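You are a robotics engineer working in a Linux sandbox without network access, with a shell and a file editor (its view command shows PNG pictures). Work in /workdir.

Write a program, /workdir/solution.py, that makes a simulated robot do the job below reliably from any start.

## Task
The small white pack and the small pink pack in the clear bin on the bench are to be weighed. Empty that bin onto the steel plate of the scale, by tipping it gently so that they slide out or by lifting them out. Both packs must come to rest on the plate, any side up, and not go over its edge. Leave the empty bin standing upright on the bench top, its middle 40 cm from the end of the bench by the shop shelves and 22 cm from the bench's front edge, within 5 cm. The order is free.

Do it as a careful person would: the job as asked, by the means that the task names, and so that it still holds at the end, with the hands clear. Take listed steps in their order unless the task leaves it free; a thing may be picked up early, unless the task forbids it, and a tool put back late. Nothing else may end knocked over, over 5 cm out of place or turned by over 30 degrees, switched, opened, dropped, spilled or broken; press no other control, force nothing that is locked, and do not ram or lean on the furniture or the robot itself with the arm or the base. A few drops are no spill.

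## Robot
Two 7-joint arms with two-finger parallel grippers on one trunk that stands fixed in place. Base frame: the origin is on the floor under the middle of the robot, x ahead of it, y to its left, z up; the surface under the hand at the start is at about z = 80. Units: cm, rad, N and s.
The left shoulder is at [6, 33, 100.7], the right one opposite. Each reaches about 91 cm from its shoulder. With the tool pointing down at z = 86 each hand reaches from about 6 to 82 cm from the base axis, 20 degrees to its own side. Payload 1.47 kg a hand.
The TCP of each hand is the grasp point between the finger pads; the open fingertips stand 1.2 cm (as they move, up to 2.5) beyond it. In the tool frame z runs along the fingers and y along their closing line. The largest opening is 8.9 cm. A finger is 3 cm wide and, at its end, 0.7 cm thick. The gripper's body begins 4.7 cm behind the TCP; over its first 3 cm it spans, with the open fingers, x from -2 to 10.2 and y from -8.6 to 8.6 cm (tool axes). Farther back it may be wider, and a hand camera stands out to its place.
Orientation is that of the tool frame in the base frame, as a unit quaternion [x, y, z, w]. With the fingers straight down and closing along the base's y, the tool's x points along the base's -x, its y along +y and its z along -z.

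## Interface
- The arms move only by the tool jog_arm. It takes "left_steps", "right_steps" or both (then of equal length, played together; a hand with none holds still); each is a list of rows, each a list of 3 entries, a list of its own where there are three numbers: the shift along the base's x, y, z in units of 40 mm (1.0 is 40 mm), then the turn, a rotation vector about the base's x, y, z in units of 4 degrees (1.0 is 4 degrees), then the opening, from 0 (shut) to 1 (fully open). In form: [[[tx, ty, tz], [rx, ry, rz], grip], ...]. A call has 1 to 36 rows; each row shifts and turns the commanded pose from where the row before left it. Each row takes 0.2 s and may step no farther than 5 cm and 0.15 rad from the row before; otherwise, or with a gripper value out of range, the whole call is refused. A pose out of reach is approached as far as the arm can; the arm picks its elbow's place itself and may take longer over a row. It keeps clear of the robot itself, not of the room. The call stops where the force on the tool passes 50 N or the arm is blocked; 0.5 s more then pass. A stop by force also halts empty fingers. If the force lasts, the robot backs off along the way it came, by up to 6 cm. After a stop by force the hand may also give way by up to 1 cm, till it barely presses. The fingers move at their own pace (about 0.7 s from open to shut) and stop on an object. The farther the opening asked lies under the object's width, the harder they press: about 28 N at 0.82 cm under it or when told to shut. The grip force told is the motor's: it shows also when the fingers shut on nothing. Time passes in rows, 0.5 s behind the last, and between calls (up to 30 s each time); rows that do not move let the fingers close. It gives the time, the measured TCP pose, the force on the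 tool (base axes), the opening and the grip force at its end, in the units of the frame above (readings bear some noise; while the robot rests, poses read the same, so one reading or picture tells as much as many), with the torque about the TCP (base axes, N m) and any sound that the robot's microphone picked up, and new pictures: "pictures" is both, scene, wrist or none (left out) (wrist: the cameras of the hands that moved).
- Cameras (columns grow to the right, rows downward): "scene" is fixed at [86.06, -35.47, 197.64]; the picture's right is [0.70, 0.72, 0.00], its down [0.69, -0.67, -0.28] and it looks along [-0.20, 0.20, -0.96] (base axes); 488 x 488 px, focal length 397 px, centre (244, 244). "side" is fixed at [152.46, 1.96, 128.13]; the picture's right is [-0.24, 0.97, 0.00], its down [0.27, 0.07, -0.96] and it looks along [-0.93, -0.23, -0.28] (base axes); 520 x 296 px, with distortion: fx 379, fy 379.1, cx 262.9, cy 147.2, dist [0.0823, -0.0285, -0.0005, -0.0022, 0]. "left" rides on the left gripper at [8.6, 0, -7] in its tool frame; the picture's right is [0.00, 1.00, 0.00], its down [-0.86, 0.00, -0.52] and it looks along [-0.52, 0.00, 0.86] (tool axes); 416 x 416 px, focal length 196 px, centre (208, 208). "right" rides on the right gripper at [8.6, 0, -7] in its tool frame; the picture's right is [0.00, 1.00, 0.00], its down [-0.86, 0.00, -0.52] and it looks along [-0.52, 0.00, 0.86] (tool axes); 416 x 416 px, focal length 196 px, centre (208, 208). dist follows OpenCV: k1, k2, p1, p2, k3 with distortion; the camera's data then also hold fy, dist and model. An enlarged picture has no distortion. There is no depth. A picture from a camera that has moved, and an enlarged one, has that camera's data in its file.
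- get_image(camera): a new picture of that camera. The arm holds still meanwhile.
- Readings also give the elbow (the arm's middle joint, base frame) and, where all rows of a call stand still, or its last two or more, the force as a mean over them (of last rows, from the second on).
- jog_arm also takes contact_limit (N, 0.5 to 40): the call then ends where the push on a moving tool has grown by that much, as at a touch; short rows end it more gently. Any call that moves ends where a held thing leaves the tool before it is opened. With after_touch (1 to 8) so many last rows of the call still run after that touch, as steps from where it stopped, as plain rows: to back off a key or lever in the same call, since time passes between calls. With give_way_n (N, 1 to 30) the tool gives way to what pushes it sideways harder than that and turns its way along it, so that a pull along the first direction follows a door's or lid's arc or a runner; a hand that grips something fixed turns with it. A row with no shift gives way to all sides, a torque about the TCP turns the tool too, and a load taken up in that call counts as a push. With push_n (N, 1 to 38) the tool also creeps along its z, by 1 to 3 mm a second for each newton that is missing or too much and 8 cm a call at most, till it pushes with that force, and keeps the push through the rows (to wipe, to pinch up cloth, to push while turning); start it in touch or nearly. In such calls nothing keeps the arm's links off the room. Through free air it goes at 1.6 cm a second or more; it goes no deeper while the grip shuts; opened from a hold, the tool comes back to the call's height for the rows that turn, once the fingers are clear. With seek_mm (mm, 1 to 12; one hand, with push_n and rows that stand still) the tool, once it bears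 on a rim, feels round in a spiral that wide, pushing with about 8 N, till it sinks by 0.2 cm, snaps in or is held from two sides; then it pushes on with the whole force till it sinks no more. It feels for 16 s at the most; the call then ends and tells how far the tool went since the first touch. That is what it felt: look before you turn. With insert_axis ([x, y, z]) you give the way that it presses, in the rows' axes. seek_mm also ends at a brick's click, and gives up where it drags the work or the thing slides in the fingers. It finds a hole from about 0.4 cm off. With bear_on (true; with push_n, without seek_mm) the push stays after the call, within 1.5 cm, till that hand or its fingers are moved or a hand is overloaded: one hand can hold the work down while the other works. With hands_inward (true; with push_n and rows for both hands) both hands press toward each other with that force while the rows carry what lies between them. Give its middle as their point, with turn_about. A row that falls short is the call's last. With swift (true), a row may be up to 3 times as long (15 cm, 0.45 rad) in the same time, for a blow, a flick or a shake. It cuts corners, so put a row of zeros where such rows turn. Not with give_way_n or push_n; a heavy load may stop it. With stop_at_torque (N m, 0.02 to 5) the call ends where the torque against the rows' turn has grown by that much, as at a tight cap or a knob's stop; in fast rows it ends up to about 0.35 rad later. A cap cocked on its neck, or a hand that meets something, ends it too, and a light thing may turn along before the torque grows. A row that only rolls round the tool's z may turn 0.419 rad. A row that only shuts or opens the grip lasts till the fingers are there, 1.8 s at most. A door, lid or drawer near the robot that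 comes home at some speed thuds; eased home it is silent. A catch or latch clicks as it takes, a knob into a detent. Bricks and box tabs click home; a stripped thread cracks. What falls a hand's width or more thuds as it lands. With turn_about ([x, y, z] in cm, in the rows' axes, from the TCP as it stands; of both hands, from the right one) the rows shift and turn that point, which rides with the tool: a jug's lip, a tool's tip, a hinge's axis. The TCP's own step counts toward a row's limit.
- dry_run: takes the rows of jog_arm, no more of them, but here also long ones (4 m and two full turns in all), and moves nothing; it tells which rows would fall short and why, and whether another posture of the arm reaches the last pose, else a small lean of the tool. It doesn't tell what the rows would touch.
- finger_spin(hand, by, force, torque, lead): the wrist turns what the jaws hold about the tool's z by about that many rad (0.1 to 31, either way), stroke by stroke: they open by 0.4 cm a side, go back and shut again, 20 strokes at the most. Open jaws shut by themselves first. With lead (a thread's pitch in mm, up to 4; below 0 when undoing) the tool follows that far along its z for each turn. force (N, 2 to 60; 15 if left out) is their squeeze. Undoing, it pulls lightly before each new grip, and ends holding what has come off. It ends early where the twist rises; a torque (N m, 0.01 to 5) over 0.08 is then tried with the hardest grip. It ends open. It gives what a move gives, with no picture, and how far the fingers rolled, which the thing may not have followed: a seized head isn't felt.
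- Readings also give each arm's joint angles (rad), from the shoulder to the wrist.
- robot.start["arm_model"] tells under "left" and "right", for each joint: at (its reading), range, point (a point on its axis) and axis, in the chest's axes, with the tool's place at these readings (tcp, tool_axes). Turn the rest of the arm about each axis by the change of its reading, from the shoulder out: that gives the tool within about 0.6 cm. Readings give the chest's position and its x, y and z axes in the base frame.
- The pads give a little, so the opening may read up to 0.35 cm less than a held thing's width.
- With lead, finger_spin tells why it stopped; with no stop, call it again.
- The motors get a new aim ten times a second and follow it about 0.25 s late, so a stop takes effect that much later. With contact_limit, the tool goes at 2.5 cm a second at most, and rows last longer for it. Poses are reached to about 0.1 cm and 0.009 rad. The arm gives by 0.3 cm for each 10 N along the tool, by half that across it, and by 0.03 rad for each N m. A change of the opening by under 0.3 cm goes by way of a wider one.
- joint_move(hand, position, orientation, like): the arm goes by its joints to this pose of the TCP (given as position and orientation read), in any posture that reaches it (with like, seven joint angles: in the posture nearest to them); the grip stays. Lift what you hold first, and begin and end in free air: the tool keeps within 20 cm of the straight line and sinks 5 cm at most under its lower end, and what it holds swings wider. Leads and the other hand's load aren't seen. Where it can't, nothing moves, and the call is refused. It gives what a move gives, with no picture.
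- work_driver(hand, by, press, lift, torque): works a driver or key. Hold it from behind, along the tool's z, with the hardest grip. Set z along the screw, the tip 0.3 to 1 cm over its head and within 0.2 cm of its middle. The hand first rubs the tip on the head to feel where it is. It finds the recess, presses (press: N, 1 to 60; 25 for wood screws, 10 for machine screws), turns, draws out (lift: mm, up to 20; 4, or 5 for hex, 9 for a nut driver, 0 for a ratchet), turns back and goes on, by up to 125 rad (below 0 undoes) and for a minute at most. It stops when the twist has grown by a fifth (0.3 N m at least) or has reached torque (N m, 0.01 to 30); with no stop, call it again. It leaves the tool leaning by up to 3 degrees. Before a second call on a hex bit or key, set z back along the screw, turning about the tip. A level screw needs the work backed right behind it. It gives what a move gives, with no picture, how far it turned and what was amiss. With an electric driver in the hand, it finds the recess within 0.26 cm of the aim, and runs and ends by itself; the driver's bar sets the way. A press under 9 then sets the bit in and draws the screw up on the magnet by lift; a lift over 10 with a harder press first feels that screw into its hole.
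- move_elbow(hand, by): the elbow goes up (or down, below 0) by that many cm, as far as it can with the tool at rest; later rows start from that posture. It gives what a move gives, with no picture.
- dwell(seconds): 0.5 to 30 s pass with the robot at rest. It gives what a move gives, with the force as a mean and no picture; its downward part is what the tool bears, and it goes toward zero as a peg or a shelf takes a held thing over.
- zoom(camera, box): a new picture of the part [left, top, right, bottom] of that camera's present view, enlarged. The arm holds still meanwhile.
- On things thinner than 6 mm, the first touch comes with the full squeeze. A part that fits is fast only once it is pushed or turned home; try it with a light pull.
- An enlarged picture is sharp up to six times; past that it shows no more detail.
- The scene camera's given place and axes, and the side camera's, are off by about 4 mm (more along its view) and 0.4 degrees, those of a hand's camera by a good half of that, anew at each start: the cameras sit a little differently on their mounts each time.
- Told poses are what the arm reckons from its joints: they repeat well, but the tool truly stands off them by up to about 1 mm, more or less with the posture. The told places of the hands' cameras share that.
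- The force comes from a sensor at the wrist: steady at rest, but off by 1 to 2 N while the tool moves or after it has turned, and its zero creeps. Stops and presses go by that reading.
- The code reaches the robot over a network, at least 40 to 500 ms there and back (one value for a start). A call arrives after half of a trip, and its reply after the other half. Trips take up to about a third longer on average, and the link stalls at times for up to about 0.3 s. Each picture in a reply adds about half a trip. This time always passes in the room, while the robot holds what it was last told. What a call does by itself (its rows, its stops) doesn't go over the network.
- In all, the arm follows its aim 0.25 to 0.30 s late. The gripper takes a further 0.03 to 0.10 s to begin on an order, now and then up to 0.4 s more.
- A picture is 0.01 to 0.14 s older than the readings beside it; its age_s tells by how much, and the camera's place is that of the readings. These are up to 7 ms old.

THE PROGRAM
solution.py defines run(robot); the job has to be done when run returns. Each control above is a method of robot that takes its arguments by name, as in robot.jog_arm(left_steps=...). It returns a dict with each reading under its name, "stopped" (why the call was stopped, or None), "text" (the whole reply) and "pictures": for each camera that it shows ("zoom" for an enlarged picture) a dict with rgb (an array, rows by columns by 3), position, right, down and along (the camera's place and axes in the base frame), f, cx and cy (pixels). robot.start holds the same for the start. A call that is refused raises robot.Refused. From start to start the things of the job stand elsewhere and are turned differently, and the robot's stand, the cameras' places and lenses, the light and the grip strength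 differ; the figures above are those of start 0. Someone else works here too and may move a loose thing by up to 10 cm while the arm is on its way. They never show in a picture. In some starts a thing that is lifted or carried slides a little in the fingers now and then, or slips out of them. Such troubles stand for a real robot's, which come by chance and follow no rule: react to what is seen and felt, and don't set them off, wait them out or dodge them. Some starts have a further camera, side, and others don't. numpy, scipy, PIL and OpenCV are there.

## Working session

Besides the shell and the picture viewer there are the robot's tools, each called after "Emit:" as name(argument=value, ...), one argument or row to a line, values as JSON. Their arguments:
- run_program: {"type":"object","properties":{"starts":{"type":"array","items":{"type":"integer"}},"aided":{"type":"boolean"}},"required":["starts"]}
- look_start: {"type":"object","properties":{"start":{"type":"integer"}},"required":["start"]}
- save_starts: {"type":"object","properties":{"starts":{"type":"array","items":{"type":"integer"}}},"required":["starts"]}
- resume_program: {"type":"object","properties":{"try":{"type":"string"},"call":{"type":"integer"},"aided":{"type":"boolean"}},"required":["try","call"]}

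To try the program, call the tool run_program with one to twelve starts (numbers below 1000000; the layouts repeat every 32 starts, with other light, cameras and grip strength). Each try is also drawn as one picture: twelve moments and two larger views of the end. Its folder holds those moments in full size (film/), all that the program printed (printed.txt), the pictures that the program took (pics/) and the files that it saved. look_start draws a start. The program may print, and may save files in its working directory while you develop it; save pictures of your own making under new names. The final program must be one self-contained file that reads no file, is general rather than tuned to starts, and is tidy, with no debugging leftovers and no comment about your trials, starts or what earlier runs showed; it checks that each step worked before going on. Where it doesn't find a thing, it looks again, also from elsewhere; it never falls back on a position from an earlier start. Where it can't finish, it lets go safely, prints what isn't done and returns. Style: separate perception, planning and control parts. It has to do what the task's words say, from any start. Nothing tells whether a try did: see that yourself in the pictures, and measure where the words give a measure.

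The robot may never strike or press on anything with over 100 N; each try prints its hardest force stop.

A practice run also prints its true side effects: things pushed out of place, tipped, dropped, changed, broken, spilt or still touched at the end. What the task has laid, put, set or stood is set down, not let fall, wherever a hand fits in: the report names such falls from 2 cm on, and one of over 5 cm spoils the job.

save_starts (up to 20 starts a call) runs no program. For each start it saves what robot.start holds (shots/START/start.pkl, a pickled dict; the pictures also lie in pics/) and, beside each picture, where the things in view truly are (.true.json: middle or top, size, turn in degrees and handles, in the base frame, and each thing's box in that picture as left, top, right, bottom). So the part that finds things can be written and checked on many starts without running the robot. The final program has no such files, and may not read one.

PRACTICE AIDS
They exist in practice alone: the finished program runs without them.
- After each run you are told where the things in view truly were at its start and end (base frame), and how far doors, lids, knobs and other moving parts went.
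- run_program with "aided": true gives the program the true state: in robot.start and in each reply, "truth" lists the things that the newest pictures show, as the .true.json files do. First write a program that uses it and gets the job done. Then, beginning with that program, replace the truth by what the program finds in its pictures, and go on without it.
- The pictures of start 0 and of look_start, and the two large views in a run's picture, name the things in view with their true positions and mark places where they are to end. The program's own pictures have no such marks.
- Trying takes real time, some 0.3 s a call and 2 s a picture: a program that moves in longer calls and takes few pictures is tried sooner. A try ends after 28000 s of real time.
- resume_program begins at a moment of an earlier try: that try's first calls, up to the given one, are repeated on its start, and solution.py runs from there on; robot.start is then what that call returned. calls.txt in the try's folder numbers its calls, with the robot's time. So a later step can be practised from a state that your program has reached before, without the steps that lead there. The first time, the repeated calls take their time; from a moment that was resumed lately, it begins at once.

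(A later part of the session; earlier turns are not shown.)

```bash
cd /workdir && cut -c1-230 runs/009_start0/log.txt
```

```text
  TRUTH [('milk', [38.7, -7.0, 81.9], -90.0, 90), ('peac', [51.7, -7.0, 81.9], -90.0, 90), ('rose', [44.6, -7.0, 86.2], -90.0, 0)]
1 jog_arm 6.2  ('l', 28, [33.88, 42.05, 114.06], 8.89, [0.4, -0.6, -0.5], [-0.2, -0.7, -0.1, 2.1, -0.0, 1.6, -0.3]) ('r', 28, [41.91, -27.82, 113.91], 8.89, [-2.0, 0.1, -2.0], [0.3, -0.7, -0.1, 2.2, -0.1, 1.2, 0.2])
2 jog_arm 7.7  ('l', 4, [36.94, 39.13, 114.08], 8.89, [0.2, -0.7, 0.0], [-0.2, -0.6, -0.0, 2.1, 0.0, 1.6, -0.2])
3 get_image {'camera': 'left'}
4 jog_arm 9.4  ('l', 5, [31.13, 44.83, 113.93], 8.89, [0.1, -0.7, -0.4], [-0.2, -0.7, -0.2, 2.2, -0.1, 1.6, -0.3])
5 get_image {'camera': 'left'}
  * find_bench_corner [0.70, (22.8,69.7,-1.2)] 0.9s
6 jog_arm 11.9  ('l', 4, [34.07, 42.0, 113.97], 8.89, [0.4, -1.0, -0.2], [-0.2, -0.7, -0.1, 2.1, -0.0, 1.6, -0.3])
7 get_image {'camera': 'scene'}
  * find_plate [0.66, (78.4,-44.2,-0.6)] 1.8s
8 jog_arm 15.8  ('r', 7, [55.96, -40.19, 116.02], 8.89, [-1.5, 0.3, -0.9], [0.3, -0.4, -0.4, 2.1, -0.1, 0.8, -0.1])
9 get_image {'camera': 'right'}
  * find_plate [0.40, (78.0,-44.2,0.6)] 0.7s
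10 get_image {'camera': 'scene'}
  * find_bin [0.91, (44.8,-7.0,0.0)] 3.0s
11 jog_arm 22.7  ('r', 12, [30.26, -11.5, 107.98], 8.89, [-1.5, 0.1, -1.6], [0.4, -0.9, 0.4, 2.5, 0.0, 1.1, 0.7])
12 zoom {'camera': 'right', 'box': [49.7, 0.5, 316.3, 267.1]}
13 jog_arm 24.5  ('r', 5, [30.17, -2.49, 107.98], 8.89, [-1.8, -0.2, -1.5], [0.3, -0.6, 0.6, 2.3, 0.0, 1.1, 0.9])
14 zoom {'camera': 'right', 'box': [99.7, 0.5, 366.3, 267.1]}
15 jog_arm 26.2  ('r', 5, [38.25, -7.02, 108.07], 8.89, [-1.8, 0.1, -1.6], [0.3, -0.5, 0.5, 2.3, -0.1, 1.0, 0.7])
16 zoom {'camera': 'right', 'box': [77.8, 47.3, 338.2, 307.6]}
17 get_image {'camera': 'right'}
  * find_bin [0.86, (44.6,-7.2,0.0)] 1.6s
  * find_packs [pink(51.3,-6.8,0.0) w4.7 z80.4 s0.31, white(38.8,-7.0,0.0) w4.7 z80.4 s0.11] 1.4s
18 jog_arm 31.2  ('r', 5, [37.65, -11.21, 100.02], 8.89, [-1.8, 0.3, -1.5], [0.3, -0.6, 0.4, 2.6, -0.0, 0.8, 0.7])
19 zoom {'camera': 'right', 'box': [90.1, 38.3, 261.6, 209.8]}
20 jog_arm 32.9  ('r', 5, [37.75, -2.26, 99.98], 8.89, [-1.9, 0.2, -1.5], [0.2, -0.4, 0.6, 2.4, -0.1, 0.8, 0.9])
21 zoom {'camera': 'right', 'box': [154.4, 38.3, 325.9, 209.8]}
22 jog_arm 34.6  ('r', 5, [45.75, -6.81, 100.03], 8.89, [-1.9, 0.3, -1.8], [0.1, -0.3, 0.5, 2.3, -0.2, 0.7, 0.8])
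23 zoom {'camera': 'right', 'box': [124.8, 98.6, 291.2, 264.9]}
24 get_image {'camera': 'right'}
  * find_bin [0.84, (44.8,-7.2,0.0)] 0.6s
  * find_packs [pink(51.5,-7.0,0.0) w4.7 z80.4 s0.42] 0.3s
  * plan_grasp G[P(51.3,-7.0,83.3,-0,15) span 4.7 open 7.7] 0.5s
  * plan_set_down P(75.3,-49.2,92.0,1,15) 0.0s
25 jog_arm 37.9  ('r', 4, [51.26, -6.96, 98.4], 7.68, [-2.2, 0.4, -2.4], [0.1, 0.0, 0.5, 2.1, -0.2, 0.9, 0.7])
26 jog_arm 45.7 {'contact_limit': 6.0} ('r', 36, [51.24, -7.0, 84.44], 7.68, [0.0, 0.1, 0.3], [0.1, 0.2, 0.4, 2.2, -0.5, 0.5, 0.9])
27 jog_arm 47.1 {'contact_limit': 6.0} ('r', 4, [51.24, -6.98, 83.23], 7.68, [-0.1, -0.2, 0.0], [0.1, 0.3, 0.4, 2.2, -0.5, 0.5, 0.9])
28 jog_arm 48.9  ('r', 1, [51.22, -6.97, 83.23], 4.76, [0.0, -0.2, -0.1], [0.1, 0.3, 0.4, 2.2, -0.5, 0.5, 0.9])
29 jog_arm 51.0  ('r', 7, [51.3, -6.98, 94.46], 4.76, [0.1, -0.1, -0.4], [0.1, 0.1, 0.5, 2.1, -0.2, 0.8, 0.7])
  TRUTH [('peac', [51.8, -7.0, 93.1], -90.0, 90)]
30 jog_arm 56.2  ('r', 23, [75.33, -49.15, 94.44], 4.76, [0.0, -0.1, -0.3], [-0.4, 0.7, 0.2, 1.2, -0.1, 1.0, -0.2])
  TRUTH [('peac', [75.8, -49.2, 93.1], -90.0, 90), ('roun', [72.0, -81.0, 81.0], -78.0, 90)]
31 jog_arm 58.7 {'contact_limit': 3.0} ('r', 10, [75.4, -49.16, 91.92], 4.76, [0.5, -0.3, 1.0], [-0.4, 0.7, 0.2, 1.3, -0.1, 0.9, -0.2])
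     >> stopped in row 9 (right hand): the force on the tool changed by as much as was asked; the commanded pose now lies on the row's line, as far along as the tool got
  TRUTH [('peac', [75.9, -49.2, 90.6], -90.0, 90)]
32 jog_arm 59.7  ('r', 1, [75.39, -49.16, 91.91], 6.71, [0.2, -0.1, 0.0], [-0.4, 0.7, 0.2, 1.3, -0.1, 0.9, -0.2])
33 jog_arm 61.3  ('r', 5, [75.36, -49.15, 98.37], 6.71, [0.1, -0.1, -0.3], [-0.4, 0.7, 0.2, 1.1, -0.1, 1.1, -0.2])
34 jog_arm 63.4  ('r', 7, [61.77, -53.73, 109.14], 8.89, [0.7, -0.1, 0.5], [-0.6, 0.1, 0.2, 1.7, 0.2, 0.9, -0.5])
35 zoom {'camera': 'right', 'box': [90.1, 38.3, 261.6, 209.8]}
36 jog_arm 65.1  ('r', 5, [61.74, -44.58, 109.11], 8.89, [0.6, -0.3, 0.2], [-0.5, -0.0, 0.3, 1.8, 0.1, 0.9, -0.3])
37 zoom {'camera': 'right', 'box': [154.4, 38.3, 325.9, 209.8]}
38 jog_arm 66.8  ('r', 5, [69.79, -49.24, 109.03], 8.89, [0.3, -0.3, 0.1], [-0.5, 0.3, 0.3, 1.5, 0.0, 1.0, -0.3])
39 zoom {'camera': 'right', 'box': [124.8, 98.6, 291.2, 264.9]}
40 get_image {'camera': 'right'}
  * find_plate [0.46, (77.5,-44.1,-1.2)] 0.5s
  * find_packs [pink(75.8,-48.9,0.0) w4.7 z89.1 s0.28] 0.4s
41 jog_arm 72.0  ('r', 17, [25.21, -11.48, 100.11], 8.89, [0.6, -0.2, 0.4], [0.1, -1.3, 0.8, 2.7, 0.6, 1.2, 0.4])
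42 zoom {'camera': 'right', 'box': [90.1, 38.3, 261.6, 209.8]}
43 jog_arm 73.8  ('r', 5, [25.19, -2.41, 100.01], 8.89, [0.5, -0.2, 0.4], [-0.1, -1.1, 1.0, 2.5, 0.6, 1.2, 0.5])
44 zoom {'camera': 'right', 'box': [154.4, 38.3, 325.9, 209.8]}
45 jog_arm 75.6  ('r', 5, [33.27, -7.07, 100.03], 8.89, [0.3, -0.3, 0.5], [-0.2, -1.0, 0.9, 2.5, 0.6, 1.0, 0.3])
46 zoom {'camera': 'right', 'box': [124.8, 98.6, 291.2, 264.9]}
47 get_image {'camera': 'right'}
  * find_bin [0.79, (44.6,-7.0,-0.6)] 0.6s
  * find_packs [white(38.5,-7.0,0.0) w4.7 z80.4 s0.24] 0.4s
  * plan_grasp G[P(38.3,-7.0,83.3,-0,15) span 4.7 open 7.7] 0.6s
  * plan_set_down P(74.9,-38.6,92.0,-1,15) 0.0s
48 jog_arm 79.0  ('r', 4, [38.26, -6.97, 98.44], 7.68, [0.0, -0.3, 0.0], [-0.4, -0.7, 1.0, 2.4, 0.6, 1.0, 0.3])
49 jog_arm 86.8 {'contact_limit': 6.0} ('r', 36, [38.24, -6.98, 84.43], 7.68, [0.1, -0.1, 0.1], [-0.7, -0.5, 1.5, 2.6, 0.7, 0.6, 0.3])
50 jog_arm 88.2 {'contact_limit': 6.0} ('r', 4, [38.25, -7.01, 83.25], 7.68, [-0.4, 0.1, -0.2], [-0.7, -0.5, 1.6, 2.6, 0.7, 0.5, 0.3])
51 jog_arm 90.0  ('r', 1, [38.26, -7.01, 83.25], 4.72, [-0.1, 0.1, 0.0], [-0.7, -0.5, 1.6, 2.6, 0.7, 0.5, 0.3])
52 jog_arm 92.0  ('r', 7, [38.31, -6.92, 94.38], 4.72, [-0.1, 0.1, -0.3], [-0.5, -0.7, 1.1, 2.4, 0.6, 0.9, 0.3])
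  TRUTH [('milk', [38.7, -6.9, 92.7], -90.0, 90)]
53 jog_arm 97.4  ('r', 24, [74.85, -38.56, 94.42], 4.72, [-0.3, 0.4, -0.2], [-2.7, -0.8, 2.3, 1.3, 0.7, 1.1, -0.4])
  TRUTH [('milk', [75.3, -38.6, 92.0], -91.0, 91)]
54 jog_arm 99.3 {'contact_limit': 3.0} ('r', 10, [74.9, -38.61, 92.99], 4.72, [0.1, 0.0, 0.6], [-2.6, -0.8, 2.3, 1.3, 0.7, 1.0, -0.4])
     >> stopped in row 7 (right hand): the force on the tool changed by as much as was asked; the commanded pose now lies on the row's line, as far along as the tool got
  TRUTH [('milk', [75.4, -38.6, 90.6], -91.0, 91)]
55 jog_arm 100.5  ('r', 1, [74.9, -38.61, 92.99], 6.71, [-0.2, 0.0, 0.1], [-2.6, -0.8, 2.3, 1.3, 0.7, 1.0, -0.4])
56 jog_arm 102.1  ('r', 5, [74.89, -38.68, 98.41], 6.71, [0.0, -0.1, -0.1], [-2.7, -0.8, 2.2, 1.2, 0.7, 1.2, -0.4])
57 jog_arm 104.3  ('r', 7, [61.32, -43.04, 109.08], 8.89, [0.4, -0.6, 0.3], [-2.0, 0.2, 1.9, 1.9, -0.1, 0.9, -0.1])
58 zoom {'camera': 'right', 'box': [90.1, 38.3, 261.6, 209.8]}
59 jog_arm 106.1  ('r', 5, [61.29, -34.07, 109.13], 8.89, [0.5, -0.5, 0.7], [-2.0, 0.2, 2.0, 1.9, -0.2, 0.9, 0.1])
60 zoom {'camera': 'right', 'box': [154.4, 38.3, 325.9, 209.8]}
61 jog_arm 107.8  ('r', 5, [69.32, -38.54, 109.02], 8.89, [0.0, -0.1, 0.4], [-2.3, -0.4, 2.0, 1.6, 0.5, 1.0, -0.4])
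62 zoom {'camera': 'right', 'box': [124.8, 98.6, 291.2, 264.9]}
63 get_image {'camera': 'right'}
  * find_plate [0.62, (78.0,-44.1,0.6)] 0.4s
  * find_packs [pink(75.6,-49.3,0.0) w4.7 z89.1 s0.17, white(75.9,-38.8,80.0) w4.7 z89.1 s0.16] 1.0s
64 jog_arm 112.1  ('r', 10, [41.93, -28.07, 114.09], 8.89, [0.5, -0.5, 0.5], [-2.2, 0.8, 2.7, 2.2, -0.5, 1.3, 0.6])
65 joint_move 116.3  ('r', 0, [42.01, -28.02, 114.0], 8.89, [0.2, -0.4, 0.0], [0.1, -0.6, 0.0, 2.2, -0.0, 1.2, 0.2])
66 jog_arm 118.5  ('r', 8, [37.95, -6.99, 107.95], 8.89, [0.5, -0.5, 0.7], [0.2, -0.6, 0.5, 2.3, 0.0, 1.0, 0.7])
67 get_image {'camera': 'right'}
  * find_bin [0.79, (44.8,-7.2,0.0)] 0.5s
  * plan_rim_leans {'left': 10.0, 'right': 10.0} 0.0s
68 jog_arm 122.2  ('l', 12, [44.59, 5.91, 104.35], 8.89, [0.1, -1.1, -0.1], [-0.0, -0.2, 0.7, 2.0, 0.0, 1.1, 0.6]) ('r', 12, [44.7, -20.27, 104.5], 8.89, [-0.3, 0.0, -0.3], [0.1, -0.4, 0.2, 2.2, 0.0, 1.1, 0.3])
69 get_image {'camera': 'left'}
70 get_image {'camera': 'right'}
  * find_bin [0.79, (44.6,-7.2,0.0)] 1.0s
  * plan_rim_opening 5.50 0.0s
71 jog_arm 124.9  ('l', 4, [44.4, 5.93, 97.45], 5.5, [0.0, -1.3, 0.2], [-0.0, -0.1, 0.7, 2.2, -0.0, 0.9, 0.7]) ('r', 4, [44.4, -20.29, 97.37], 5.5, [-0.1, 0.0, -0.3], [0.1, -0.4, 0.2, 2.4, 0.0, 0.9, 0.3])
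72 jog_arm 129.7 {'contact_limit': 6.0} ('l', 21, [44.46, 5.91, 90.14], 5.5, [0.4, -0.1, 0.2], [-0.0, -0.0, 0.7, 2.3, -0.2, 0.7, 0.8]) ('r', 21, [44.42, -20.29, 90.13], 5.5, [0.0, 0.1, 0.0], [0.1, -0.2, 0.3, 2.5, -0.0, 0.7, 0.3])
73 jog_arm 131.1  ('l', 4, [44.48, 5.91, 90.17], 5.5, [0.4, 0.1, 0.1], [-0.0, -0.0, 0.7, 2.3, -0.2, 0.7, 0.8]) ('r', 4, [44.42, -20.29, 90.13], 5.5, [-0.1, 0.1, 0.1], [0.1, -0.2, 0.3, 2.5, -0.0, 0.7, 0.3])
74 jog_arm 132.5  ('l', 1, [44.47, 5.99, 90.15], 0.39, [0.4, 2.7, -0.2], [-0.0, -0.0, 0.7, 2.3, -0.2, 0.7, 0.8]) ('r', 1, [44.42, -20.28, 90.13], 0.39, [-0.1, 0.4, 0.4], [0.1, -0.2, 0.3, 2.5, -0.0, 0.7, 0.3])
75 jog_arm 134.5  ('l', 7, [44.4, 6.04, 91.62], 0.39, [-1.0, 1.0, -10.5], [-0.0, -0.0, 0.7, 2.3, -0.2, 0.8, 0.8]) ('r', 7, [44.47, -20.28, 92.02], 0.43, [0.7, -0.5, 1.6], [0.1, -0.3, 0.2, 2.5, 0.0, 0.7, 0.3])
  TRUTH [('rose', [44.5, -7.0, 87.1], -90.0, 2)]
76 jog_arm 135.9  ('l', 4, [44.4, 6.05, 91.61], 0.39, [-0.9, 1.2, -10.7], [-0.0, -0.0, 0.7, 2.3, -0.2, 0.8, 0.8]) ('r', 4, [44.44, -20.27, 91.98], 0.43, [1.0, -0.7, 1.9], [0.1, -0.3, 0.2, 2.5, 0.0, 0.7, 0.3])
77 jog_arm 139.9  ('l', 17, [44.06, 42.5, 91.95], 0.47, [-1.5, 2.0, -11.0], [-0.3, -0.3, 0.0, 2.6, 0.1, 0.7, -0.3]) ('r', 17, [43.58, 16.22, 92.04], 0.43, [1.4, -1.8, 2.5], [0.5, 0.5, 0.5, 1.6, -0.5, 1.0, 1.2])
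  TRUTH [('rose', [43.9, 29.5, 87.4], -91.0, 2)]
78 jog_arm 141.8 {'contact_limit': 8.0} ('l', 8, [44.14, 42.49, 90.97], 0.43, [-1.3, 1.9, -9.1], [-0.3, -0.3, 0.0, 2.6, 0.1, 0.7, -0.3]) ('r', 8, [43.65, 16.24, 91.38], 0.39, [1.3, -1.7, 2.1], [0.6, 0.5, 0.5, 1.6, -0.5, 1.0, 1.3])
     >> stopped in row 7 (right hand): the force on the tool changed by as much as was asked; the commanded pose now lies on the row's line, as far along as the tool got
  TRUTH [('rose', [44.0, 29.4, 86.6], -92.0, 2)]
79 jog_arm 143.5 {'contact_limit': 6.0} ('l', 5, [44.12, 42.4, 90.23], 0.39, [-2.5, 0.4, -4.3], [-0.3, -0.3, 0.0, 2.6, 0.1, 0.7, -0.4])
  TRUTH [('rose', [43.9, 29.3, 86.2], -92.0, 0)]
80 jog_arm 145.1  ('l', 1, [44.08, 42.36, 90.21], 5.5, [0.3, 0.2, 0.1], [-0.3, -0.3, 0.0, 2.6, 0.1, 0.7, -0.4]) ('r', 1, [43.46, 16.16, 91.39], 5.54, [0.0, 0.0, -0.2], [0.6, 0.5, 0.5, 1.6, -0.5, 1.1, 1.2])
81 jog_arm 147.0  ('l', 6, [44.12, 42.39, 98.19], 5.5, [-0.3, -0.7, -0.1], [-0.3, -0.4, 0.0, 2.4, 0.1, 0.9, -0.3]) ('r', 6, [43.51, 16.19, 98.37], 5.54, [0.1, 0.0, -0.1], [0.6, 0.5, 0.5, 1.4, -0.4, 1.2, 1.2])
82 jog_arm 149.0  ('l', 7, [34.01, 41.99, 113.95], 8.89, [0.2, -0.1, -0.6], [-0.3, -0.7, -0.0, 2.1, 0.0, 1.6, -0.3])
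83 jog_arm 150.8  ('r', 6, [37.75, 22.93, 108.04], 8.89, [1.3, -0.7, 1.1], [0.9, 0.5, 0.5, 1.2, -0.6, 1.4, 1.4])
84 get_image {'camera': 'right'}
  * find_bin [0.89, (44.0,29.1,-1.2)] 0.7s
85 jog_arm 156.8  ('r', 23, [62.17, -53.49, 109.08], 8.89, [0.4, -0.1, 1.1], [0.1, 0.1, -0.5, 1.7, 0.3, 0.9, -0.5])
86 zoom {'camera': 'right', 'box': [90.1, 38.3, 261.6, 209.8]}
87 jog_arm 158.6  ('r', 5, [62.3, -44.3, 109.13], 8.89, [0.7, 0.2, 0.6], [0.2, -0.0, -0.4, 1.8, 0.1, 0.9, -0.3])
88 zoom {'camera': 'right', 'box': [154.4, 38.3, 325.9, 209.8]}
89 jog_arm 160.4  ('r', 5, [70.29, -48.99, 109.08], 8.89, [0.4, 0.0, 0.7], [0.1, 0.3, -0.4, 1.4, 0.3, 1.0, -0.4])
90 zoom {'camera': 'right', 'box': [124.8, 98.6, 291.2, 264.9]}
91 get_image {'camera': 'right'}
  * find_plate [0.71, (78.0,-44.1,0.0)] 0.3s
  * find_packs [pink(75.6,-49.2,0.0) w4.7 z89.1 s0.28, white(75.1,-38.2,0.0) w4.7 z89.1 s0.06] 0.5s
92 jog_arm 163.3  ('r', 5, [62.28, -43.29, 109.16], 8.89, [0.5, -0.1, 0.6], [0.2, -0.0, -0.4, 1.8, 0.1, 0.9, -0.3])
93 zoom {'camera': 'right', 'box': [90.1, 38.3, 261.6, 209.8]}
94 jog_arm 165.0  ('r', 5, [62.32, -34.35, 109.14], 8.89, [0.4, -0.1, 0.6], [0.3, -0.0, -0.3, 1.9, -0.0, 0.9, -0.0])
95 zoom {'camera': 'right', 'box': [154.4, 38.3, 325.9, 209.8]}
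96 jog_arm 166.8  ('r', 5, [70.35, -38.88, 109.08], 8.89, [0.7, -0.1, 0.5], [0.2, 0.3, -0.3, 1.5, 0.2, 0.9, -0.2])
97 zoom {'camera': 'right', 'box': [124.8, 98.6, 291.2, 264.9]}
98 get_image {'camera': 'right'}
  * find_plate [0.67, (78.0,-44.1,0.0)] 0.3s
  * find_packs [pink(75.6,-49.3,0.0) w4.7 z89.1 s0.21, white(75.6,-38.8,-85.0) w4.7 z89.1 s0.17] 0.6s
99 jog_arm 172.6  ('r', 20, [37.51, 22.88, 108.0], 8.89, [0.6, -0.3, 0.5], [1.1, 0.5, 0.2, 1.2, -0.5, 1.4, 1.3])
100 get_image {'camera': 'right'}
  * find_bin [0.89, (44.0,29.1,-1.2)] 0.6s
101 jog_arm 177.0  ('l', 15, [34.0, 41.96, 114.0], 8.89, [0.4, 0.2, 0.1], [-0.3, -0.7, -0.0, 2.1, 0.0, 1.6, -0.3]) ('r', 15, [42.1, -28.02, 114.02], 8.89, [0.4, 0.3, 0.3], [0.7, -0.7, -0.3, 2.2, -0.4, 1.3, 0.4])
PRINT Both packs lie on the plate, and the empty bin stands at its place.
```

View /workdir/runs/009_start0/film.png

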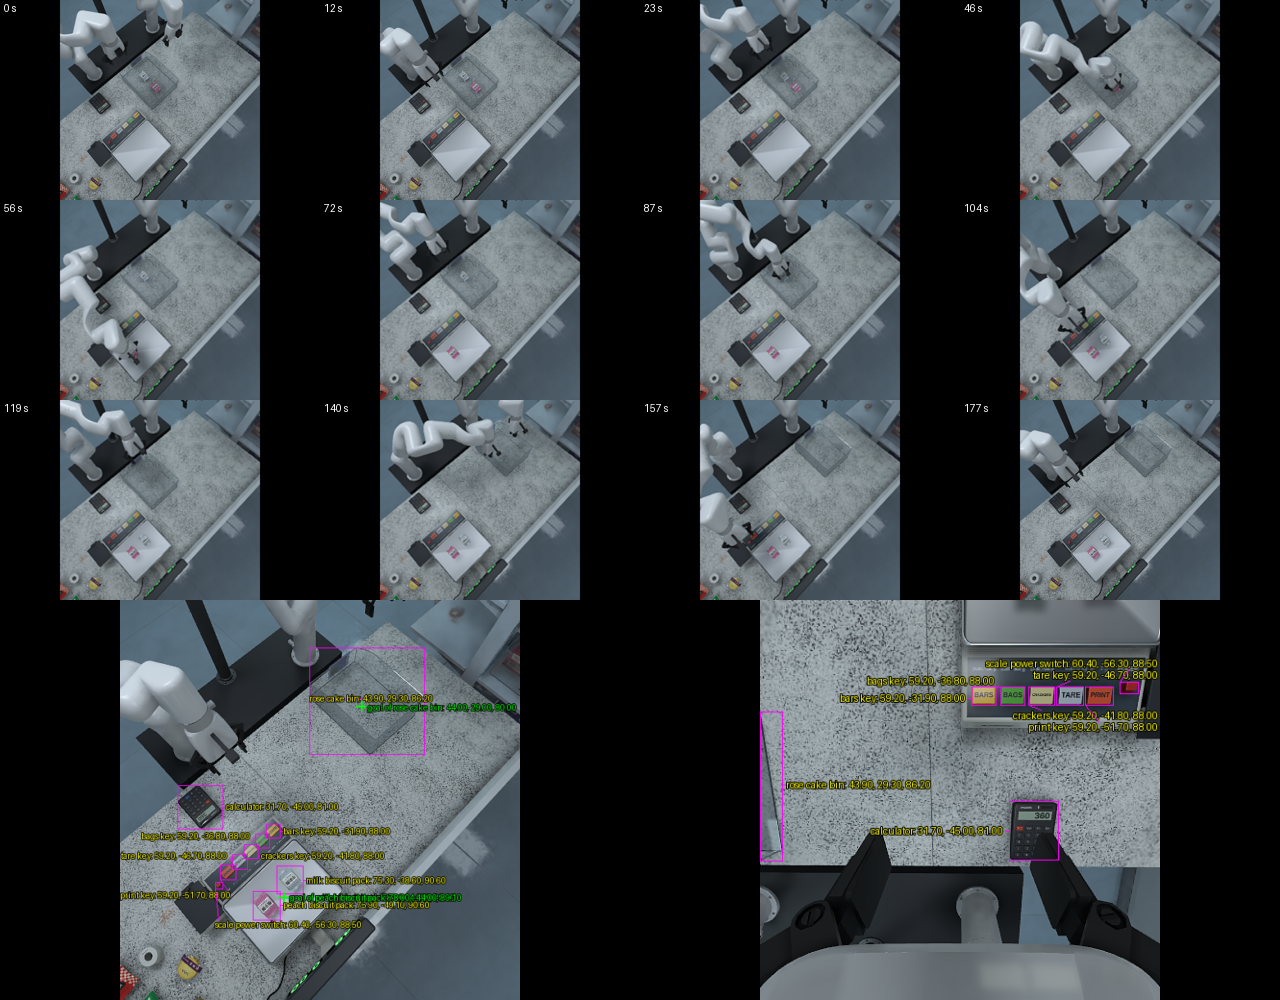

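Emit:
run_program(
  starts=[1,2,3,5,6,7],
  aided=true,
)

```text
start 1: the program ran to its end; ended at 182 s after 104 calls; force stops 0; side effects: none; picture: runs/010_start1/film.png
truly, at the start (base frame, cm): milk biscuit pack middle [39.0, 9.1, 81.9], turned -90.0 degrees; scale platter top [73.0, -39.0, 89.1], turned -90.0 degrees; peach biscuit pack middle [52.0, 9.1, 81.9], turned -90.0 degrees; rose cake bin middle [44.9, 9.1, 86.2], turned -90.0 degrees; weighing bench top [31.0, -16.0, 80.0], turned -90.0 degrees; bars key middle [54.2, -26.9, 88.0], slid to -0.0 (shut 0.0, open 0.3); bags key middle [54.2, -31.8, 88.0], slid to -0.0 (shut 0.0, open 0.3); calculator middle [32.0, -28.9, 81.0], turned -90.0 degrees; crackers key middle [54.2, -36.8, 88.0], slid to -0.0 (shut 0.0, open 0.3); tare key middle [54.2, -41.7, 88.0], slid to -0.0 (shut 0.0, open 0.3)
truly, at the end (base frame, cm): milk biscuit pack middle [71.1, -33.6, 90.6], turned -90.0 degrees; scale platter top [73.0, -39.0, 89.1], turned -90.0 degrees; peach biscuit pack middle [70.7, -43.7, 90.6], turned -89.0 degrees; rose cake bin middle [38.3, 34.6, 86.2], turned -86.0 degrees; weighing bench top [31.0, -16.0, 80.0], turned -90.0 degrees; bars key middle [54.2, -26.9, 88.0], slid to -0.0 (shut 0.0, open 0.3); bags key middle [54.2, -31.8, 88.0], slid to -0.0 (shut 0.0, open 0.3); crackers key middle [54.2, -36.8, 88.0], slid to -0.0 (shut 0.0, open 0.3); tare key middle [54.2, -41.7, 88.0], slid to -0.0 (shut 0.0, open 0.3); print key middle [54.2, -46.7, 88.0], slid to -0.0 (shut 0.0, open 0.3); calculator middle [32.0, -28.9, 81.0], turned -90.0 degrees; scale power switch middle [55.4, -51.3, 88.5], slid to 2.4 (shut 0.0, open 2.4); price scale middle [71.1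, -44.0, 99.2], turned -90.0 degrees; scale platter middle [73.0, -39.0, 88.9], slid to 0.0 (shut -0.2, open 0.6); label roll lid middle [55.9, -60.1, 88.2], turned to -0.0 degrees (shut 0.0, open 105.0)
truly, parts that move: bars key slides from 0 (shut) to 3 (open) mm: -0 at the start, -0 to -0 on the way, -0 at the end; bags key slides from 0 (shut) to 3 (open) mm: -0 at the start, -0 to -0 on the way, -0 at the end; crackers key slides from 0 (shut) to 3 (open) mm: -0 at the start, -0 to -0 on the way, -0 at the end; tare key slides from 0 (shut) to 3 (open) mm: -0 at the start, -0 to -0 on the way, -0 at the end; print key slides from 0 (shut) to 3 (open) mm: -0 at the start, -0 to -0 on the way, -0 at the end; scale power switch slides from 0 (shut) to 24 (open) mm: 24 at the start, 24 to 24 on the way, 24 at the end; scale platter slides from -2 (shut) to 6 (open) mm: 0 at the start, 0 to 0.1 on the way, 0 at the end; label roll lid turns from 0 (shut) to 105 (open) degrees: -0 at the start, -0 to -0 on the way, -0 at the end
Both packs lie on the plate, and the empty bin stands at its place.

start 2: the program ran to its end; ended at 169 s after 101 calls; force stops 0; side effects: none; picture: runs/010_start2/film.png
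truly, at the start (base frame, cm): milk biscuit pack middle [44.0, -1.4, 81.9], turned -90.0 degrees; scale platter top [78.0, -44.0, 89.1], turned -90.0 degrees; peach biscuit pack middle [57.0, -1.4, 81.9], turned -90.0 degrees; rose cake bin middle [49.9, -1.4, 86.2], turned -90.0 degrees; weighing bench top [36.0, -21.0, 80.0], turned -90.0 degrees; bars key middle [59.2, -31.9, 88.0], slid to -0.0 (shut 0.0, open 0.3); bags key middle [59.2, -36.8, 88.0], slid to -0.0 (shut 0.0, open 0.3); calculator middle [37.0, -39.4, 81.0], turned -90.0 degrees; crackers key middle [59.2, -41.8, 88.0], slid to -0.0 (shut 0.0, open 0.3)
truly, at the end (base frame, cm): milk biscuit pack middle [75.7, -38.7, 90.6], turned -90.0 degrees; scale platter top [78.0, -44.0, 89.1], turned -90.0 degrees; peach biscuit pack middle [75.4, -49.3, 90.6], turned -89.0 degrees; rose cake bin middle [44.1, 29.7, 86.2], turned -90.0 degrees; weighing bench top [36.0, -21.0, 80.0], turned -90.0 degrees; bars key middle [59.2, -31.9, 88.0], slid to -0.0 (shut 0.0, open 0.3); bags key middle [59.2, -36.8, 88.0], slid to -0.0 (shut 0.0, open 0.3); crackers key middle [59.2, -41.8, 88.0], slid to -0.0 (shut 0.0, open 0.3); calculator middle [37.0, -39.4, 81.0], turned -90.0 degrees; tare key middle [59.2, -46.7, 88.0], slid to -0.0 (shut 0.0, open 0.3); print key middle [59.2, -51.7, 88.0], slid to -0.0 (shut 0.0, open 0.3); scale power switch middle [60.4, -56.3, 88.5], slid to 2.4 (shut 0.0, open 2.4)
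truly, parts that move: bars key slides from 0 (shut) to 3 (open) mm: -0 at the start, -0 to -0 on the way, -0 at the end; bags key slides from 0 (shut) to 3 (open) mm: -0 at the start, -0 to -0 on the way, -0 at the end; crackers key slides from 0 (shut) to 3 (open) mm: -0 at the start, -0 to -0 on the way, -0 at the end; tare key slides from 0 (shut) to 3 (open) mm: -0 at the start, -0 to -0 on the way, -0 at the end; print key slides from 0 (shut) to 3 (open) mm: -0 at the start, -0 to -0 on the way, -0 at the end; scale power switch slides from 0 (shut) to 24 (open) mm: 24 at the start, 24 to 24 on the way, 24 at the end; scale platter slides from -2 (shut) to 6 (open) mm: 0 at the start, 0 to 0.1 on the way, 0 at the end; label roll lid turns from 0 (shut) to 105 (open) degrees: -0 at the start, -0 to -0 on the way, -0 at the end
Both packs lie on the plate, and the empty bin stands at its place.

start 3: the program ran to its end; ended at 169 s after 100 calls; force stops 0; side effects: none; picture: runs/010_start3/film.png
truly, at the start (base frame, cm): milk biscuit pack middle [49.0, 3.0, 81.9], turned -90.0 degrees; scale platter top [83.0, -44.0, 89.1], turned -90.0 degrees; peach biscuit pack middle [62.0, 3.0, 81.9], turned -90.0 degrees; rose cake bin middle [54.9, 3.0, 86.2], turned -90.0 degrees; weighing bench top [41.0, -21.0, 80.0], turned -90.0 degrees; calculator middle [42.0, -35.0, 81.0], turned -90.0 degrees; bars key middle [64.2, -31.9, 88.0], slid to -0.0 (shut 0.0, open 0.3); bags key middle [64.2, -36.8, 88.0], slid to -0.0 (shut 0.0, open 0.3); crackers key middle [64.2, -41.8, 88.0], slid to -0.0 (shut 0.0, open 0.3)
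truly, at the end (base frame, cm): milk biscuit pack middle [79.0, -38.3, 90.6], turned -90.0 degrees; scale platter top [83.0, -44.0, 89.1], turned -90.0 degrees; peach biscuit pack middle [80.6, -48.8, 90.6], turned -90.0 degrees; rose cake bin middle [47.9, 30.9, 86.2], turned -91.0 degrees; weighing bench top [41.0, -21.0, 80.0], turned -90.0 degrees; calculator middle [42.0, -35.0, 81.0], turned -90.0 degrees; bars key middle [64.2, -31.9, 88.0], slid to -0.0 (shut 0.0, open 0.3); bags key middle [64.2, -36.8, 88.0], slid to -0.0 (shut 0.0, open 0.3); crackers key middle [64.2, -41.8, 88.0], slid to -0.0 (shut 0.0, open 0.3); tare key middle [64.2, -46.7, 88.0], slid to -0.0 (shut 0.0, open 0.3); print key middle [64.2, -51.7, 88.0], slid to -0.0 (shut 0.0, open 0.3); scale power switch middle [65.4, -56.3, 88.5], slid to 2.4 (shut 0.0, open 2.4)
truly, parts that move: bars key slides from 0 (shut) to 3 (open) mm: -0 at the start, -0 to -0 on the way, -0 at the end; bags key slides from 0 (shut) to 3 (open) mm: -0 at the start, -0 to -0 on the way, -0 at the end; crackers key slides from 0 (shut) to 3 (open) mm: -0 at the start, -0 to -0 on the way, -0 at the end; tare key slides from 0 (shut) to 3 (open) mm: -0 at the start, -0 to -0 on the way, -0 at the end; print key slides from 0 (shut) to 3 (open) mm: -0 at the start, -0 to -0 on the way, -0 at the end; scale power switch slides from 0 (shut) to 24 (open) mm: 24 at the start, 24 to 24 on the way, 24 at the end; scale platter slides from -2 (shut) to 6 (open) mm: 0 at the start, 0 to 0.1 on the way, 0 at the end; label roll lid turns from 0 (shut) to 105 (open) degrees: -0 at the start, -0 to -0 on the way, -0 at the end
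Both packs lie on the plate, and the empty bin stands at its place.

start 5: the program ran to its end; ended at 204 s after 101 calls; force stops 0; side effects: none; picture: runs/010_start5/film.png
truly, at the start (base frame, cm): milk biscuit pack middle [49.0, 2.0, 81.9], turned -90.0 degrees; scale platter top [83.0, -44.0, 89.1], turned -90.0 degrees; peach biscuit pack middle [62.0, 2.0, 81.9], turned -90.0 degrees; rose cake bin middle [54.9, 2.0, 86.2], turned -90.0 degrees; weighing bench top [41.0, -21.0, 80.0], turned -90.0 degrees; calculator middle [42.0, -36.0, 81.0], turned -90.0 degrees; bars key middle [64.2, -31.9, 88.0], slid to -0.0 (shut 0.0, open 0.3); bags key middle [64.2, -36.8, 88.0], slid to -0.0 (shut 0.0, open 0.3)
truly, at the end (base frame, cm): milk biscuit pack middle [79.3, -38.3, 90.6], turned -90.0 degrees; scale platter top [83.0, -44.0, 89.1], turned -90.0 degrees; peach biscuit pack middle [78.8, -48.5, 90.6], turned -90.0 degrees; rose cake bin middle [48.8, 29.5, 86.2], turned -91.0 degrees; weighing bench top [41.0, -21.0, 80.0], turned -90.0 degrees; calculator middle [42.0, -36.0, 81.0], turned -90.0 degrees; bars key middle [64.2, -31.9, 88.0], slid to -0.0 (shut 0.0, open 0.3); bags key middle [64.2, -36.8, 88.0], slid to -0.0 (shut 0.0, open 0.3); crackers key middle [64.2, -41.8, 88.0], slid to -0.0 (shut 0.0, open 0.3); tare key middle [64.2, -46.7, 88.0], slid to -0.0 (shut 0.0, open 0.3); print key middle [64.2, -51.7, 88.0], slid to -0.0 (shut 0.0, open 0.3); scale power switch middle [65.4, -56.3, 88.5], slid to 2.4 (shut 0.0, open 2.4)
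truly, parts that move: bars key slides from 0 (shut) to 3 (open) mm: -0 at the start, -0 to -0 on the way, -0 at the end; bags key slides from 0 (shut) to 3 (open) mm: -0 at the start, -0 to -0 on the way, -0 at the end; crackers key slides from 0 (shut) to 3 (open) mm: -0 at the start, -0 to -0 on the way, -0 at the end; tare key slides from 0 (shut) to 3 (open) mm: -0 at the start, -0 to -0 on the way, -0 at the end; print key slides from 0 (shut) to 3 (open) mm: -0 at the start, -0 to -0 on the way, -0 at the end; scale power switch slides from 0 (shut) to 24 (open) mm: 24 at the start, 24 to 24 on the way, 24 at the end; right carton flap turns from 0 (shut) to 270 (open) degrees: 12 at the start, 12 to 12 on the way, 12 at the end; scale platter slides from -2 (shut) to 6 (open) mm: 0 at the start, 0 to 0.1 on the way, 0 at the end
Both packs lie on the plate, and the empty bin stands at its place.

start 6: the program ran to its end; ended at 180 s after 101 calls; force stops 0; side effects: none; picture: runs/010_start6/film.png
truly, at the start (base frame, cm): milk biscuit pack middle [41.9, -2.0, 81.9], turned -90.0 degrees; scale platter top [83.0, -39.0, 89.1], turned -90.0 degrees; peach biscuit pack middle [54.9, -2.0, 81.9], turned -90.0 degrees; rose cake bin middle [47.8, -2.0, 86.2], turned -90.0 degrees; weighing bench top [41.0, -16.0, 80.0], turned -90.0 degrees; bars key middle [64.2, -26.8, 88.0], slid to -0.0 (shut 0.0, open 0.3); calculator middle [34.9, -40.0, 81.0], turned -90.0 degrees; bags key middle [64.2, -31.8, 88.0], slid to -0.0 (shut 0.0, open 0.3)
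truly, at the end (base frame, cm): milk biscuit pack middle [79.1, -33.3, 90.6], turned -90.0 degrees; scale platter top [83.0, -39.0, 89.1], turned -90.0 degrees; peach biscuit pack middle [80.2, -44.0, 90.6], turned -90.0 degrees; rose cake bin middle [48.9, 35.2, 86.2], turned -90.0 degrees; weighing bench top [41.0, -16.0, 80.0], turned -90.0 degrees; bars key middle [64.2, -26.8, 88.0], slid to -0.0 (shut 0.0, open 0.3); bags key middle [64.2, -31.8, 88.0], slid to -0.0 (shut 0.0, open 0.3); crackers key middle [64.2, -36.7, 88.0], slid to -0.0 (shut 0.0, open 0.3); calculator middle [34.9, -40.0, 81.0], turned -90.0 degrees; tare key middle [64.2, -41.7, 88.0], slid to -0.0 (shut 0.0, open 0.3); print key middle [64.2, -46.6, 88.0], slid to -0.0 (shut 0.0, open 0.3); scale power switch middle [65.4, -51.3, 88.5], slid to 2.4 (shut 0.0, open 2.4)
truly, parts that move: bars key slides from 0 (shut) to 3 (open) mm: -0 at the start, -0 to -0 on the way, -0 at the end; bags key slides from 0 (shut) to 3 (open) mm: -0 at the start, -0 to -0 on the way, -0 at the end; crackers key slides from 0 (shut) to 3 (open) mm: -0 at the start, -0 to -0 on the way, -0 at the end; tare key slides from 0 (shut) to 3 (open) mm: -0 at the start, -0 to -0 on the way, -0 at the end; print key slides from 0 (shut) to 3 (open) mm: -0 at the start, -0 to -0 on the way, -0 at the end; scale power switch slides from 0 (shut) to 24 (open) mm: 24 at the start, 24 to 24 on the way, 24 at the end; scale platter slides from -2 (shut) to 6 (open) mm: 0 at the start, 0 to 0.1 on the way, 0 at the end; label roll lid turns from 0 (shut) to 105 (open) degrees: -0 at the start, -0 to -0 on the way, -0 at the end
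Both packs lie on the plate, and the empty bin stands at its place.

start 7: the program ran to its end; ended at 201 s after 100 calls; force stops 0; side effects: none; picture: runs/010_start7/film.png
truly, at the start (base frame, cm): milk biscuit pack middle [35.6, -2.0, 81.9], turned -90.0 degrees; scale platter top [78.0, -39.0, 89.1], turned -90.0 degrees; peach biscuit pack middle [48.6, -2.0, 81.9], turned -90.0 degrees; rose cake bin middle [41.5, -2.0, 86.2], turned -90.0 degrees; weighing bench top [36.0, -16.0, 80.0], turned -90.0 degrees; bars key middle [59.2, -26.8, 88.0], slid to -0.0 (shut 0.0, open 0.3); bags key middle [59.2, -31.8, 88.0], slid to -0.0 (shut 0.0, open 0.3); crackers key middle [59.2, -36.7, 88.0], slid to -0.0 (shut 0.0, open 0.3); calculator middle [28.6, -40.0, 81.0], turned -90.0 degrees; tare key middle [59.2, -41.7, 88.0], slid to -0.0 (shut 0.0, open 0.3)
truly, at the end (base frame, cm): milk biscuit pack middle [75.8, -33.5, 90.6], turned -90.0 degrees; scale platter top [78.0, -39.0, 89.1], turned -90.0 degrees; peach biscuit pack middle [75.8, -44.1, 90.6], turned -90.0 degrees; rose cake bin middle [43.9, 35.8, 86.2], turned -90.0 degrees; weighing bench top [36.0, -16.0, 80.0], turned -90.0 degrees; bars key middle [59.2, -26.8, 88.0], slid to -0.0 (shut 0.0, open 0.3); bags key middle [59.2, -31.8, 88.0], slid to -0.0 (shut 0.0, open 0.3); crackers key middle [59.2, -36.7, 88.0], slid to -0.0 (shut 0.0, open 0.3); tare key middle [59.2, -41.7, 88.0], slid to -0.0 (shut 0.0, open 0.3); print key middle [59.2, -46.6, 88.0], slid to -0.0 (shut 0.0, open 0.3); calculator middle [28.6, -40.0, 81.0], turned -90.0 degrees; scale power switch middle [60.4, -51.3, 88.5], slid to 2.4 (shut 0.0, open 2.4); price scale middle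 [76.1, -44.0, 99.2], turned -90.0 degrees
truly, parts that move: bars key slides from 0 (shut) to 3 (open) mm: -0 at the start, -0 to -0 on the way, -0 at the end; bags key slides from 0 (shut) to 3 (open) mm: -0 at the start, -0 to -0 on the way, -0 at the end; crackers key slides from 0 (shut) to 3 (open) mm: -0 at the start, -0 to -0 on the way, -0 at the end; tare key slides from 0 (shut) to 3 (open) mm: -0 at the start, -0 to -0 on the way, -0 at the end; print key slides from 0 (shut) to 3 (open) mm: -0 at the start, -0 to -0 on the way, -0 at the end; scale power switch slides from 0 (shut) to 24 (open) mm: 24 at the start, 24 to 24 on the way, 24 at the end; scale platter slides from -2 (shut) to 6 (open) mm: 0 at the start, 0 to 0.1 on the way, 0 at the end; label roll lid turns from 0 (shut) to 105 (open) degrees: -0 at the start, -0 to -0 on the way, -0 at the end
Both packs lie on the plate, and the empty bin stands at its place.
```

```bash
cd /workdir; for d in runs/010_*; do echo "== $d"; grep -E "find_|PRINT|joint_move|>>" $d/log.txt | grep -v "changed by as much" | sed -E 's/ [0-9.]+s$//; s/  \* find_//; s/ w4.7//g; s/\(.r., 0.*//' | tr '\n' ';' | cut -c1-1500; echo; done
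```

```text
== runs/010_start1
bench_corner [0.53, (17.5,74.8,0.0)];bench_corner [0.57, (14.2,73.2,3.0)];plate [0.42, (73.1,-39.1,0.6)];plate [0.61, (73.1,-38.8,0.6)];bin [0.91, (44.6,9.1,0.6)];bin [0.81, (45.0,9.3,-0.6)];packs [pink(51.8,9.5,0.6) z80.4 s0.34, white(39.1,9.6,0.6) z80.4 s0.17];bin [0.85, (45.2,9.3,-0.6)];packs [pink(52.1,9.2,0.0) z80.4 s0.42];plate [0.81, (73.3,-39.1,-0.0)];packs [pink(70.6,-43.6,0.0) z89.1 s0.29];bin [0.80, (45.2,9.3,0.0)];packs [white(38.8,9.6,0.0) z80.4 s0.25];plate [0.73, (73.3,-39.1,-0.6)];packs [pink(70.6,-43.8,-5.0) z89.1 s0.22, white(71.1,-34.1,5.0) z89.1 s0.17];69 joint_move 122.9  ;bin [0.72, (45.0,9.3,-0.6)];bin [0.73, (45.0,9.1,-0.6)];bin [0.98, (38.3,34.8,3.6)];plate [0.70, (73.3,-38.8,-0.6)];packs [pink(70.6,-43.6,0.0) z89.1 s0.33, white(71.1,-32.9,0.0) z89.1 s0.09];plate [0.81, (73.3,-39.1,-0.0)];packs [pink(70.8,-43.8,0.0) z89.1 s0.20, white(71.1,-34.1,10.0) z89.1 s0.12];bin [0.98, (38.5,34.8,3.0)];PRINT Both packs lie on the plate, and the empty bin stands at its place.;

== runs/010_start2
bench_corner [0.67, (22.4,69.9,-0.6)];plate [0.72, (77.6,-44.6,0.6)];plate [0.46, (77.9,-44.3,0.6)];bin [0.84, (49.3,-1.8,0.6)];bin [0.82, (50.1,-1.6,0.0)];packs [pink(57.0,-1.5,0.6) z80.4 s0.33, white(44.3,-1.6,0.6) z80.4 s0.16];bin [0.80, (50.3,-1.6,0.6)];packs [pink(57.0,-1.5,0.0) z80.4 s0.45];plate [0.67, (78.2,-44.3,-0.0)];packs [pink(75.4,-49.3,-5.0) z89.1 s0.39];bin [0.80, (50.1,-1.6,0.0)];packs [white(44.0,-1.4,0.0) z80.4 s0.29];plate [0.67, (78.2,-44.5,0.6)];packs [white(75.9,-39.0,85.0) z89.1 s0.23, pink(75.4,-49.5,-5.0) z89.1 s0.21];65 joint_move 110.6  ;bin [0.72, (50.1,-1.6,0.0)];bin [0.60, (49.9,-1.6,0.6)];bin [0.95, (44.3,29.5,-0.6)];plate [0.66, (78.2,-44.3,-0.0)];packs [pink(75.4,-49.3,0.0) z89.1 s0.36, white(75.9,-38.6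,0.0) z89.1 s0.09];plate [0.71, (78.2,-44.5,0.6)];packs [white(75.9,-39.0,-90.0) z89.1 s0.24, pink(75.4,-49.5,-5.0) z89.1 s0.22, white(75.6,-35.0,10.0) z89.1 s0.06];bin [0.93, (44.3,29.5,-0.6)];PRINT Both packs lie on the plate, and the empty bin stands at its place.;

== runs/010_start3
bench_corner [0.69, (26.7,71.1,-0.6)];plate [0.68, (83.1,-43.5,0.6)];plate [0.48, (82.7,-43.9,-0.6)];bin [0.79, (55.0,3.8,0.0)];bin [0.80, (55.0,3.2,0.0)];packs [pink(61.8,3.3,0.0) z80.4 s0.30, white(49.0,3.5,0.0) z80.4 s0.19];bin [0.85, (55.0,3.0,0.0)];packs [pink(61.8,3.3,0.0) z80.4 s0.42];plate [0.80, (83.0,-43.9,-0.0)];packs [pink(80.3,-48.6,0.0) z89.1 s0.31];bin [0.86, (55.0,3.2,0.0)];packs [white(49.0,3.3,0.0) z80.4 s0.24];plate [0.83, (83.2,-43.9,-0.0)];packs [white(78.9,-38.4,80.0) z89.1 s0.22, pink(80.2,-48.9,0.0) z89.1 s0.19, white(81.7,-27.9,5.0) z88.0 s0.06];65 joint_move 111.5  ;bin [0.73, (55.0,3.2,0.0)];bin [0.59, (55.2,3.2,-0.6)];bin [0.95, (47.9,31.2,-0.6)];plate [0.84, (83.0,-43.9,-0.0)];packs [pink(80.6,-48.6,-5.0) z89.1 s0.26, white(78.8,-37.6,5.0) z89.1 s0.09];plate [0.83, (83.2,-43.9,-0.0)];packs [white(79.2,-38.4,-90.0) z89.1 s0.21, pink(80.2,-48.9,0.0) z89.1 s0.21, white(81.7,-28.1,-10.0) z88.0 s0.07];bin [0.92, (48.1,31.2,-0.6)];PRINT Both packs lie on the plate, and the empty bin stands at its place.;

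== runs/010_start5
bench_corner [0.71, (27.8,69.9,-1.2)];plate [0.51, (82.7,-44.0,1.2)];plate [0.86, (82.5,-43.5,0.0)];bin [0.89, (54.2,1.8,0.6)];bin [0.83, (54.8,2.2,0.0)];packs [pink(61.7,2.4,0.6) z80.4 s0.29, white(49.0,2.3,0.6) z80.4 s0.16];bin [0.89, (54.8,2.4,-0.6)];packs [pink(61.7,2.4,0.0) z80.4 s0.46];plate [0.88, (83.0,-43.8,0.0)];packs [pink(78.5,-48.3,0.0) z89.1 s0.34];bin [0.85, (54.8,2.2,0.0)];packs [white(48.7,2.5,0.0) z80.4 s0.27];plate [0.79, (83.0,-43.8,0.6)];packs [pink(78.5,-48.3,0.0) z89.1 s0.24, white(79.0,-38.5,5.0) z89.1 s0.22];65 joint_move 133.3  ;bin [0.83, (54.8,2.4,-0.6)];bin [0.61, (55.0,2.0,0.0)];bin [0.89, (48.8,29.9,-1.2)];plate [0.77, (83.0,-43.8,-0.6)];packs [pink(78.5,-48.3,0.0) z89.1 s0.41, white(79.0,-37.5,5.0) z89.1 s0.15];plate [0.80, (83.0,-43.8,0.6)];packs [pink(78.5,-48.5,-5.0) z89.1 s0.24, white(79.0,-38.5,5.0) z89.1 s0.15];bin [0.89, (48.8,29.9,-1.8)];PRINT Both packs lie on the plate, and the empty bin stands at its place.;

== runs/010_start6
bench_corner [0.66, (26.5,74.9,0.6)];plate [0.66, (82.8,-39.2,0.0)];plate [0.38, (82.5,-39.0,0.0)];bin [0.63, (47.6,-2.0,0.0)];bin [0.87, (47.8,-1.8,-0.6)];packs [pink(54.6,-1.8,0.0) z80.4 s0.33, white(41.9,-1.8,0.0) z80.4 s0.18];bin [0.84, (47.8,-1.8,-0.6)];packs [pink(54.9,-1.8,0.0) z80.4 s0.45];plate [0.79, (83.0,-38.8,0.0)];packs [pink(79.9,-43.8,-5.0) z89.1 s0.34];bin [0.79, (47.8,-2.0,-0.6)];packs [white(41.9,-1.5,0.0) z80.4 s0.23];plate [0.81, (83.0,-39.0,0.0)];packs [white(78.7,-33.2,15.0) z89.1 s0.27, pink(79.7,-44.0,-5.0) z89.1 s0.23, white(81.7,-22.8,-5.0) z88.0 s0.07, white(85.7,-23.2,-10.0) z88.0 s0.06];65 joint_move 118.0  ;bin [0.80, (47.8,-1.8,0.0)];bin [0.41, (47.8,-2.0,0.0)];bin [0.78, (49.0,35.3,0.0)];plate [0.76, (83.0,-38.8,0.0)];packs [pink(79.9,-43.8,0.0) z89.1 s0.31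, white(78.7,-32.8,5.0) z89.1 s0.07];plate [0.74, (83.0,-39.0,0.0)];packs [pink(79.7,-44.0,-5.0) z89.1 s0.23, white(79.0,-33.2,80.0) z89.1 s0.21];bin [0.77, (49.0,35.3,0.0)];PRINT Both packs lie on the plate, and the empty bin stands at its place.;

== runs/010_start7
bench_corner [0.66, (22.0,75.8,0.0)];plate [0.69, (77.0,-38.5,0.0)];plate [0.61, (77.8,-39.0,0.6)];bin [0.89, (40.5,-1.5,-0.6)];bin [0.89, (41.3,-1.9,0.0)];packs [pink(48.3,-1.8,-0.6) z80.4 s0.35, white(35.5,-1.9,-0.6) z80.4 s0.17];bin [0.84, (41.5,-1.9,0.0)];packs [pink(48.3,-1.8,0.0) z80.4 s0.44];plate [0.79, (78.0,-39.0,-0.0)];packs [pink(75.6,-43.7,-5.0) z89.1 s0.34, white(80.3,-54.5,15.0) z88.0 s0.11, white(78.6,-50.2,-90.0) z89.1 s0.06, white(76.3,-54.7,-10.0) z88.0 s0.06];bin [0.84, (41.3,-1.9,-0.6)];packs [white(35.5,-1.7,0.0) z80.4 s0.25];plate [0.77, (78.0,-39.0,-0.0)];packs [white(76.0,-33.7,80.0) z89.1 s0.26, pink(75.5,-44.2,0.0) z89.1 s0.22, white(75.8,-37.7,20.0) z89.1 s0.06];65 joint_move 132.2  ;bin [0.81, (41.3,-1.9,0.0)];bin [0.64, (41.5,-1.7,0.0)];bin [0.85, (43.7,35.8,0.0)];plate [0.81, (78.0,-39.0,-0.0)];packs [pink(75.6,-44.0,-5.0) z89.1 s0.37, white(75.3,-33.0,5.0) z89.1 s0.10, white(74.6,-40.0,80.0) z89.1 s0.06];plate [0.81, (78.0,-39.0,-0.0)];packs [white(75.8,-33.7,-75.0) z89.1 s0.25, pink(75.5,-44.2,0.0) z89.1 s0.23];bin [0.84, (43.7,35.8,0.0)];PRINT Both packs lie on the plate, and the empty bin stands at its place.;
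```

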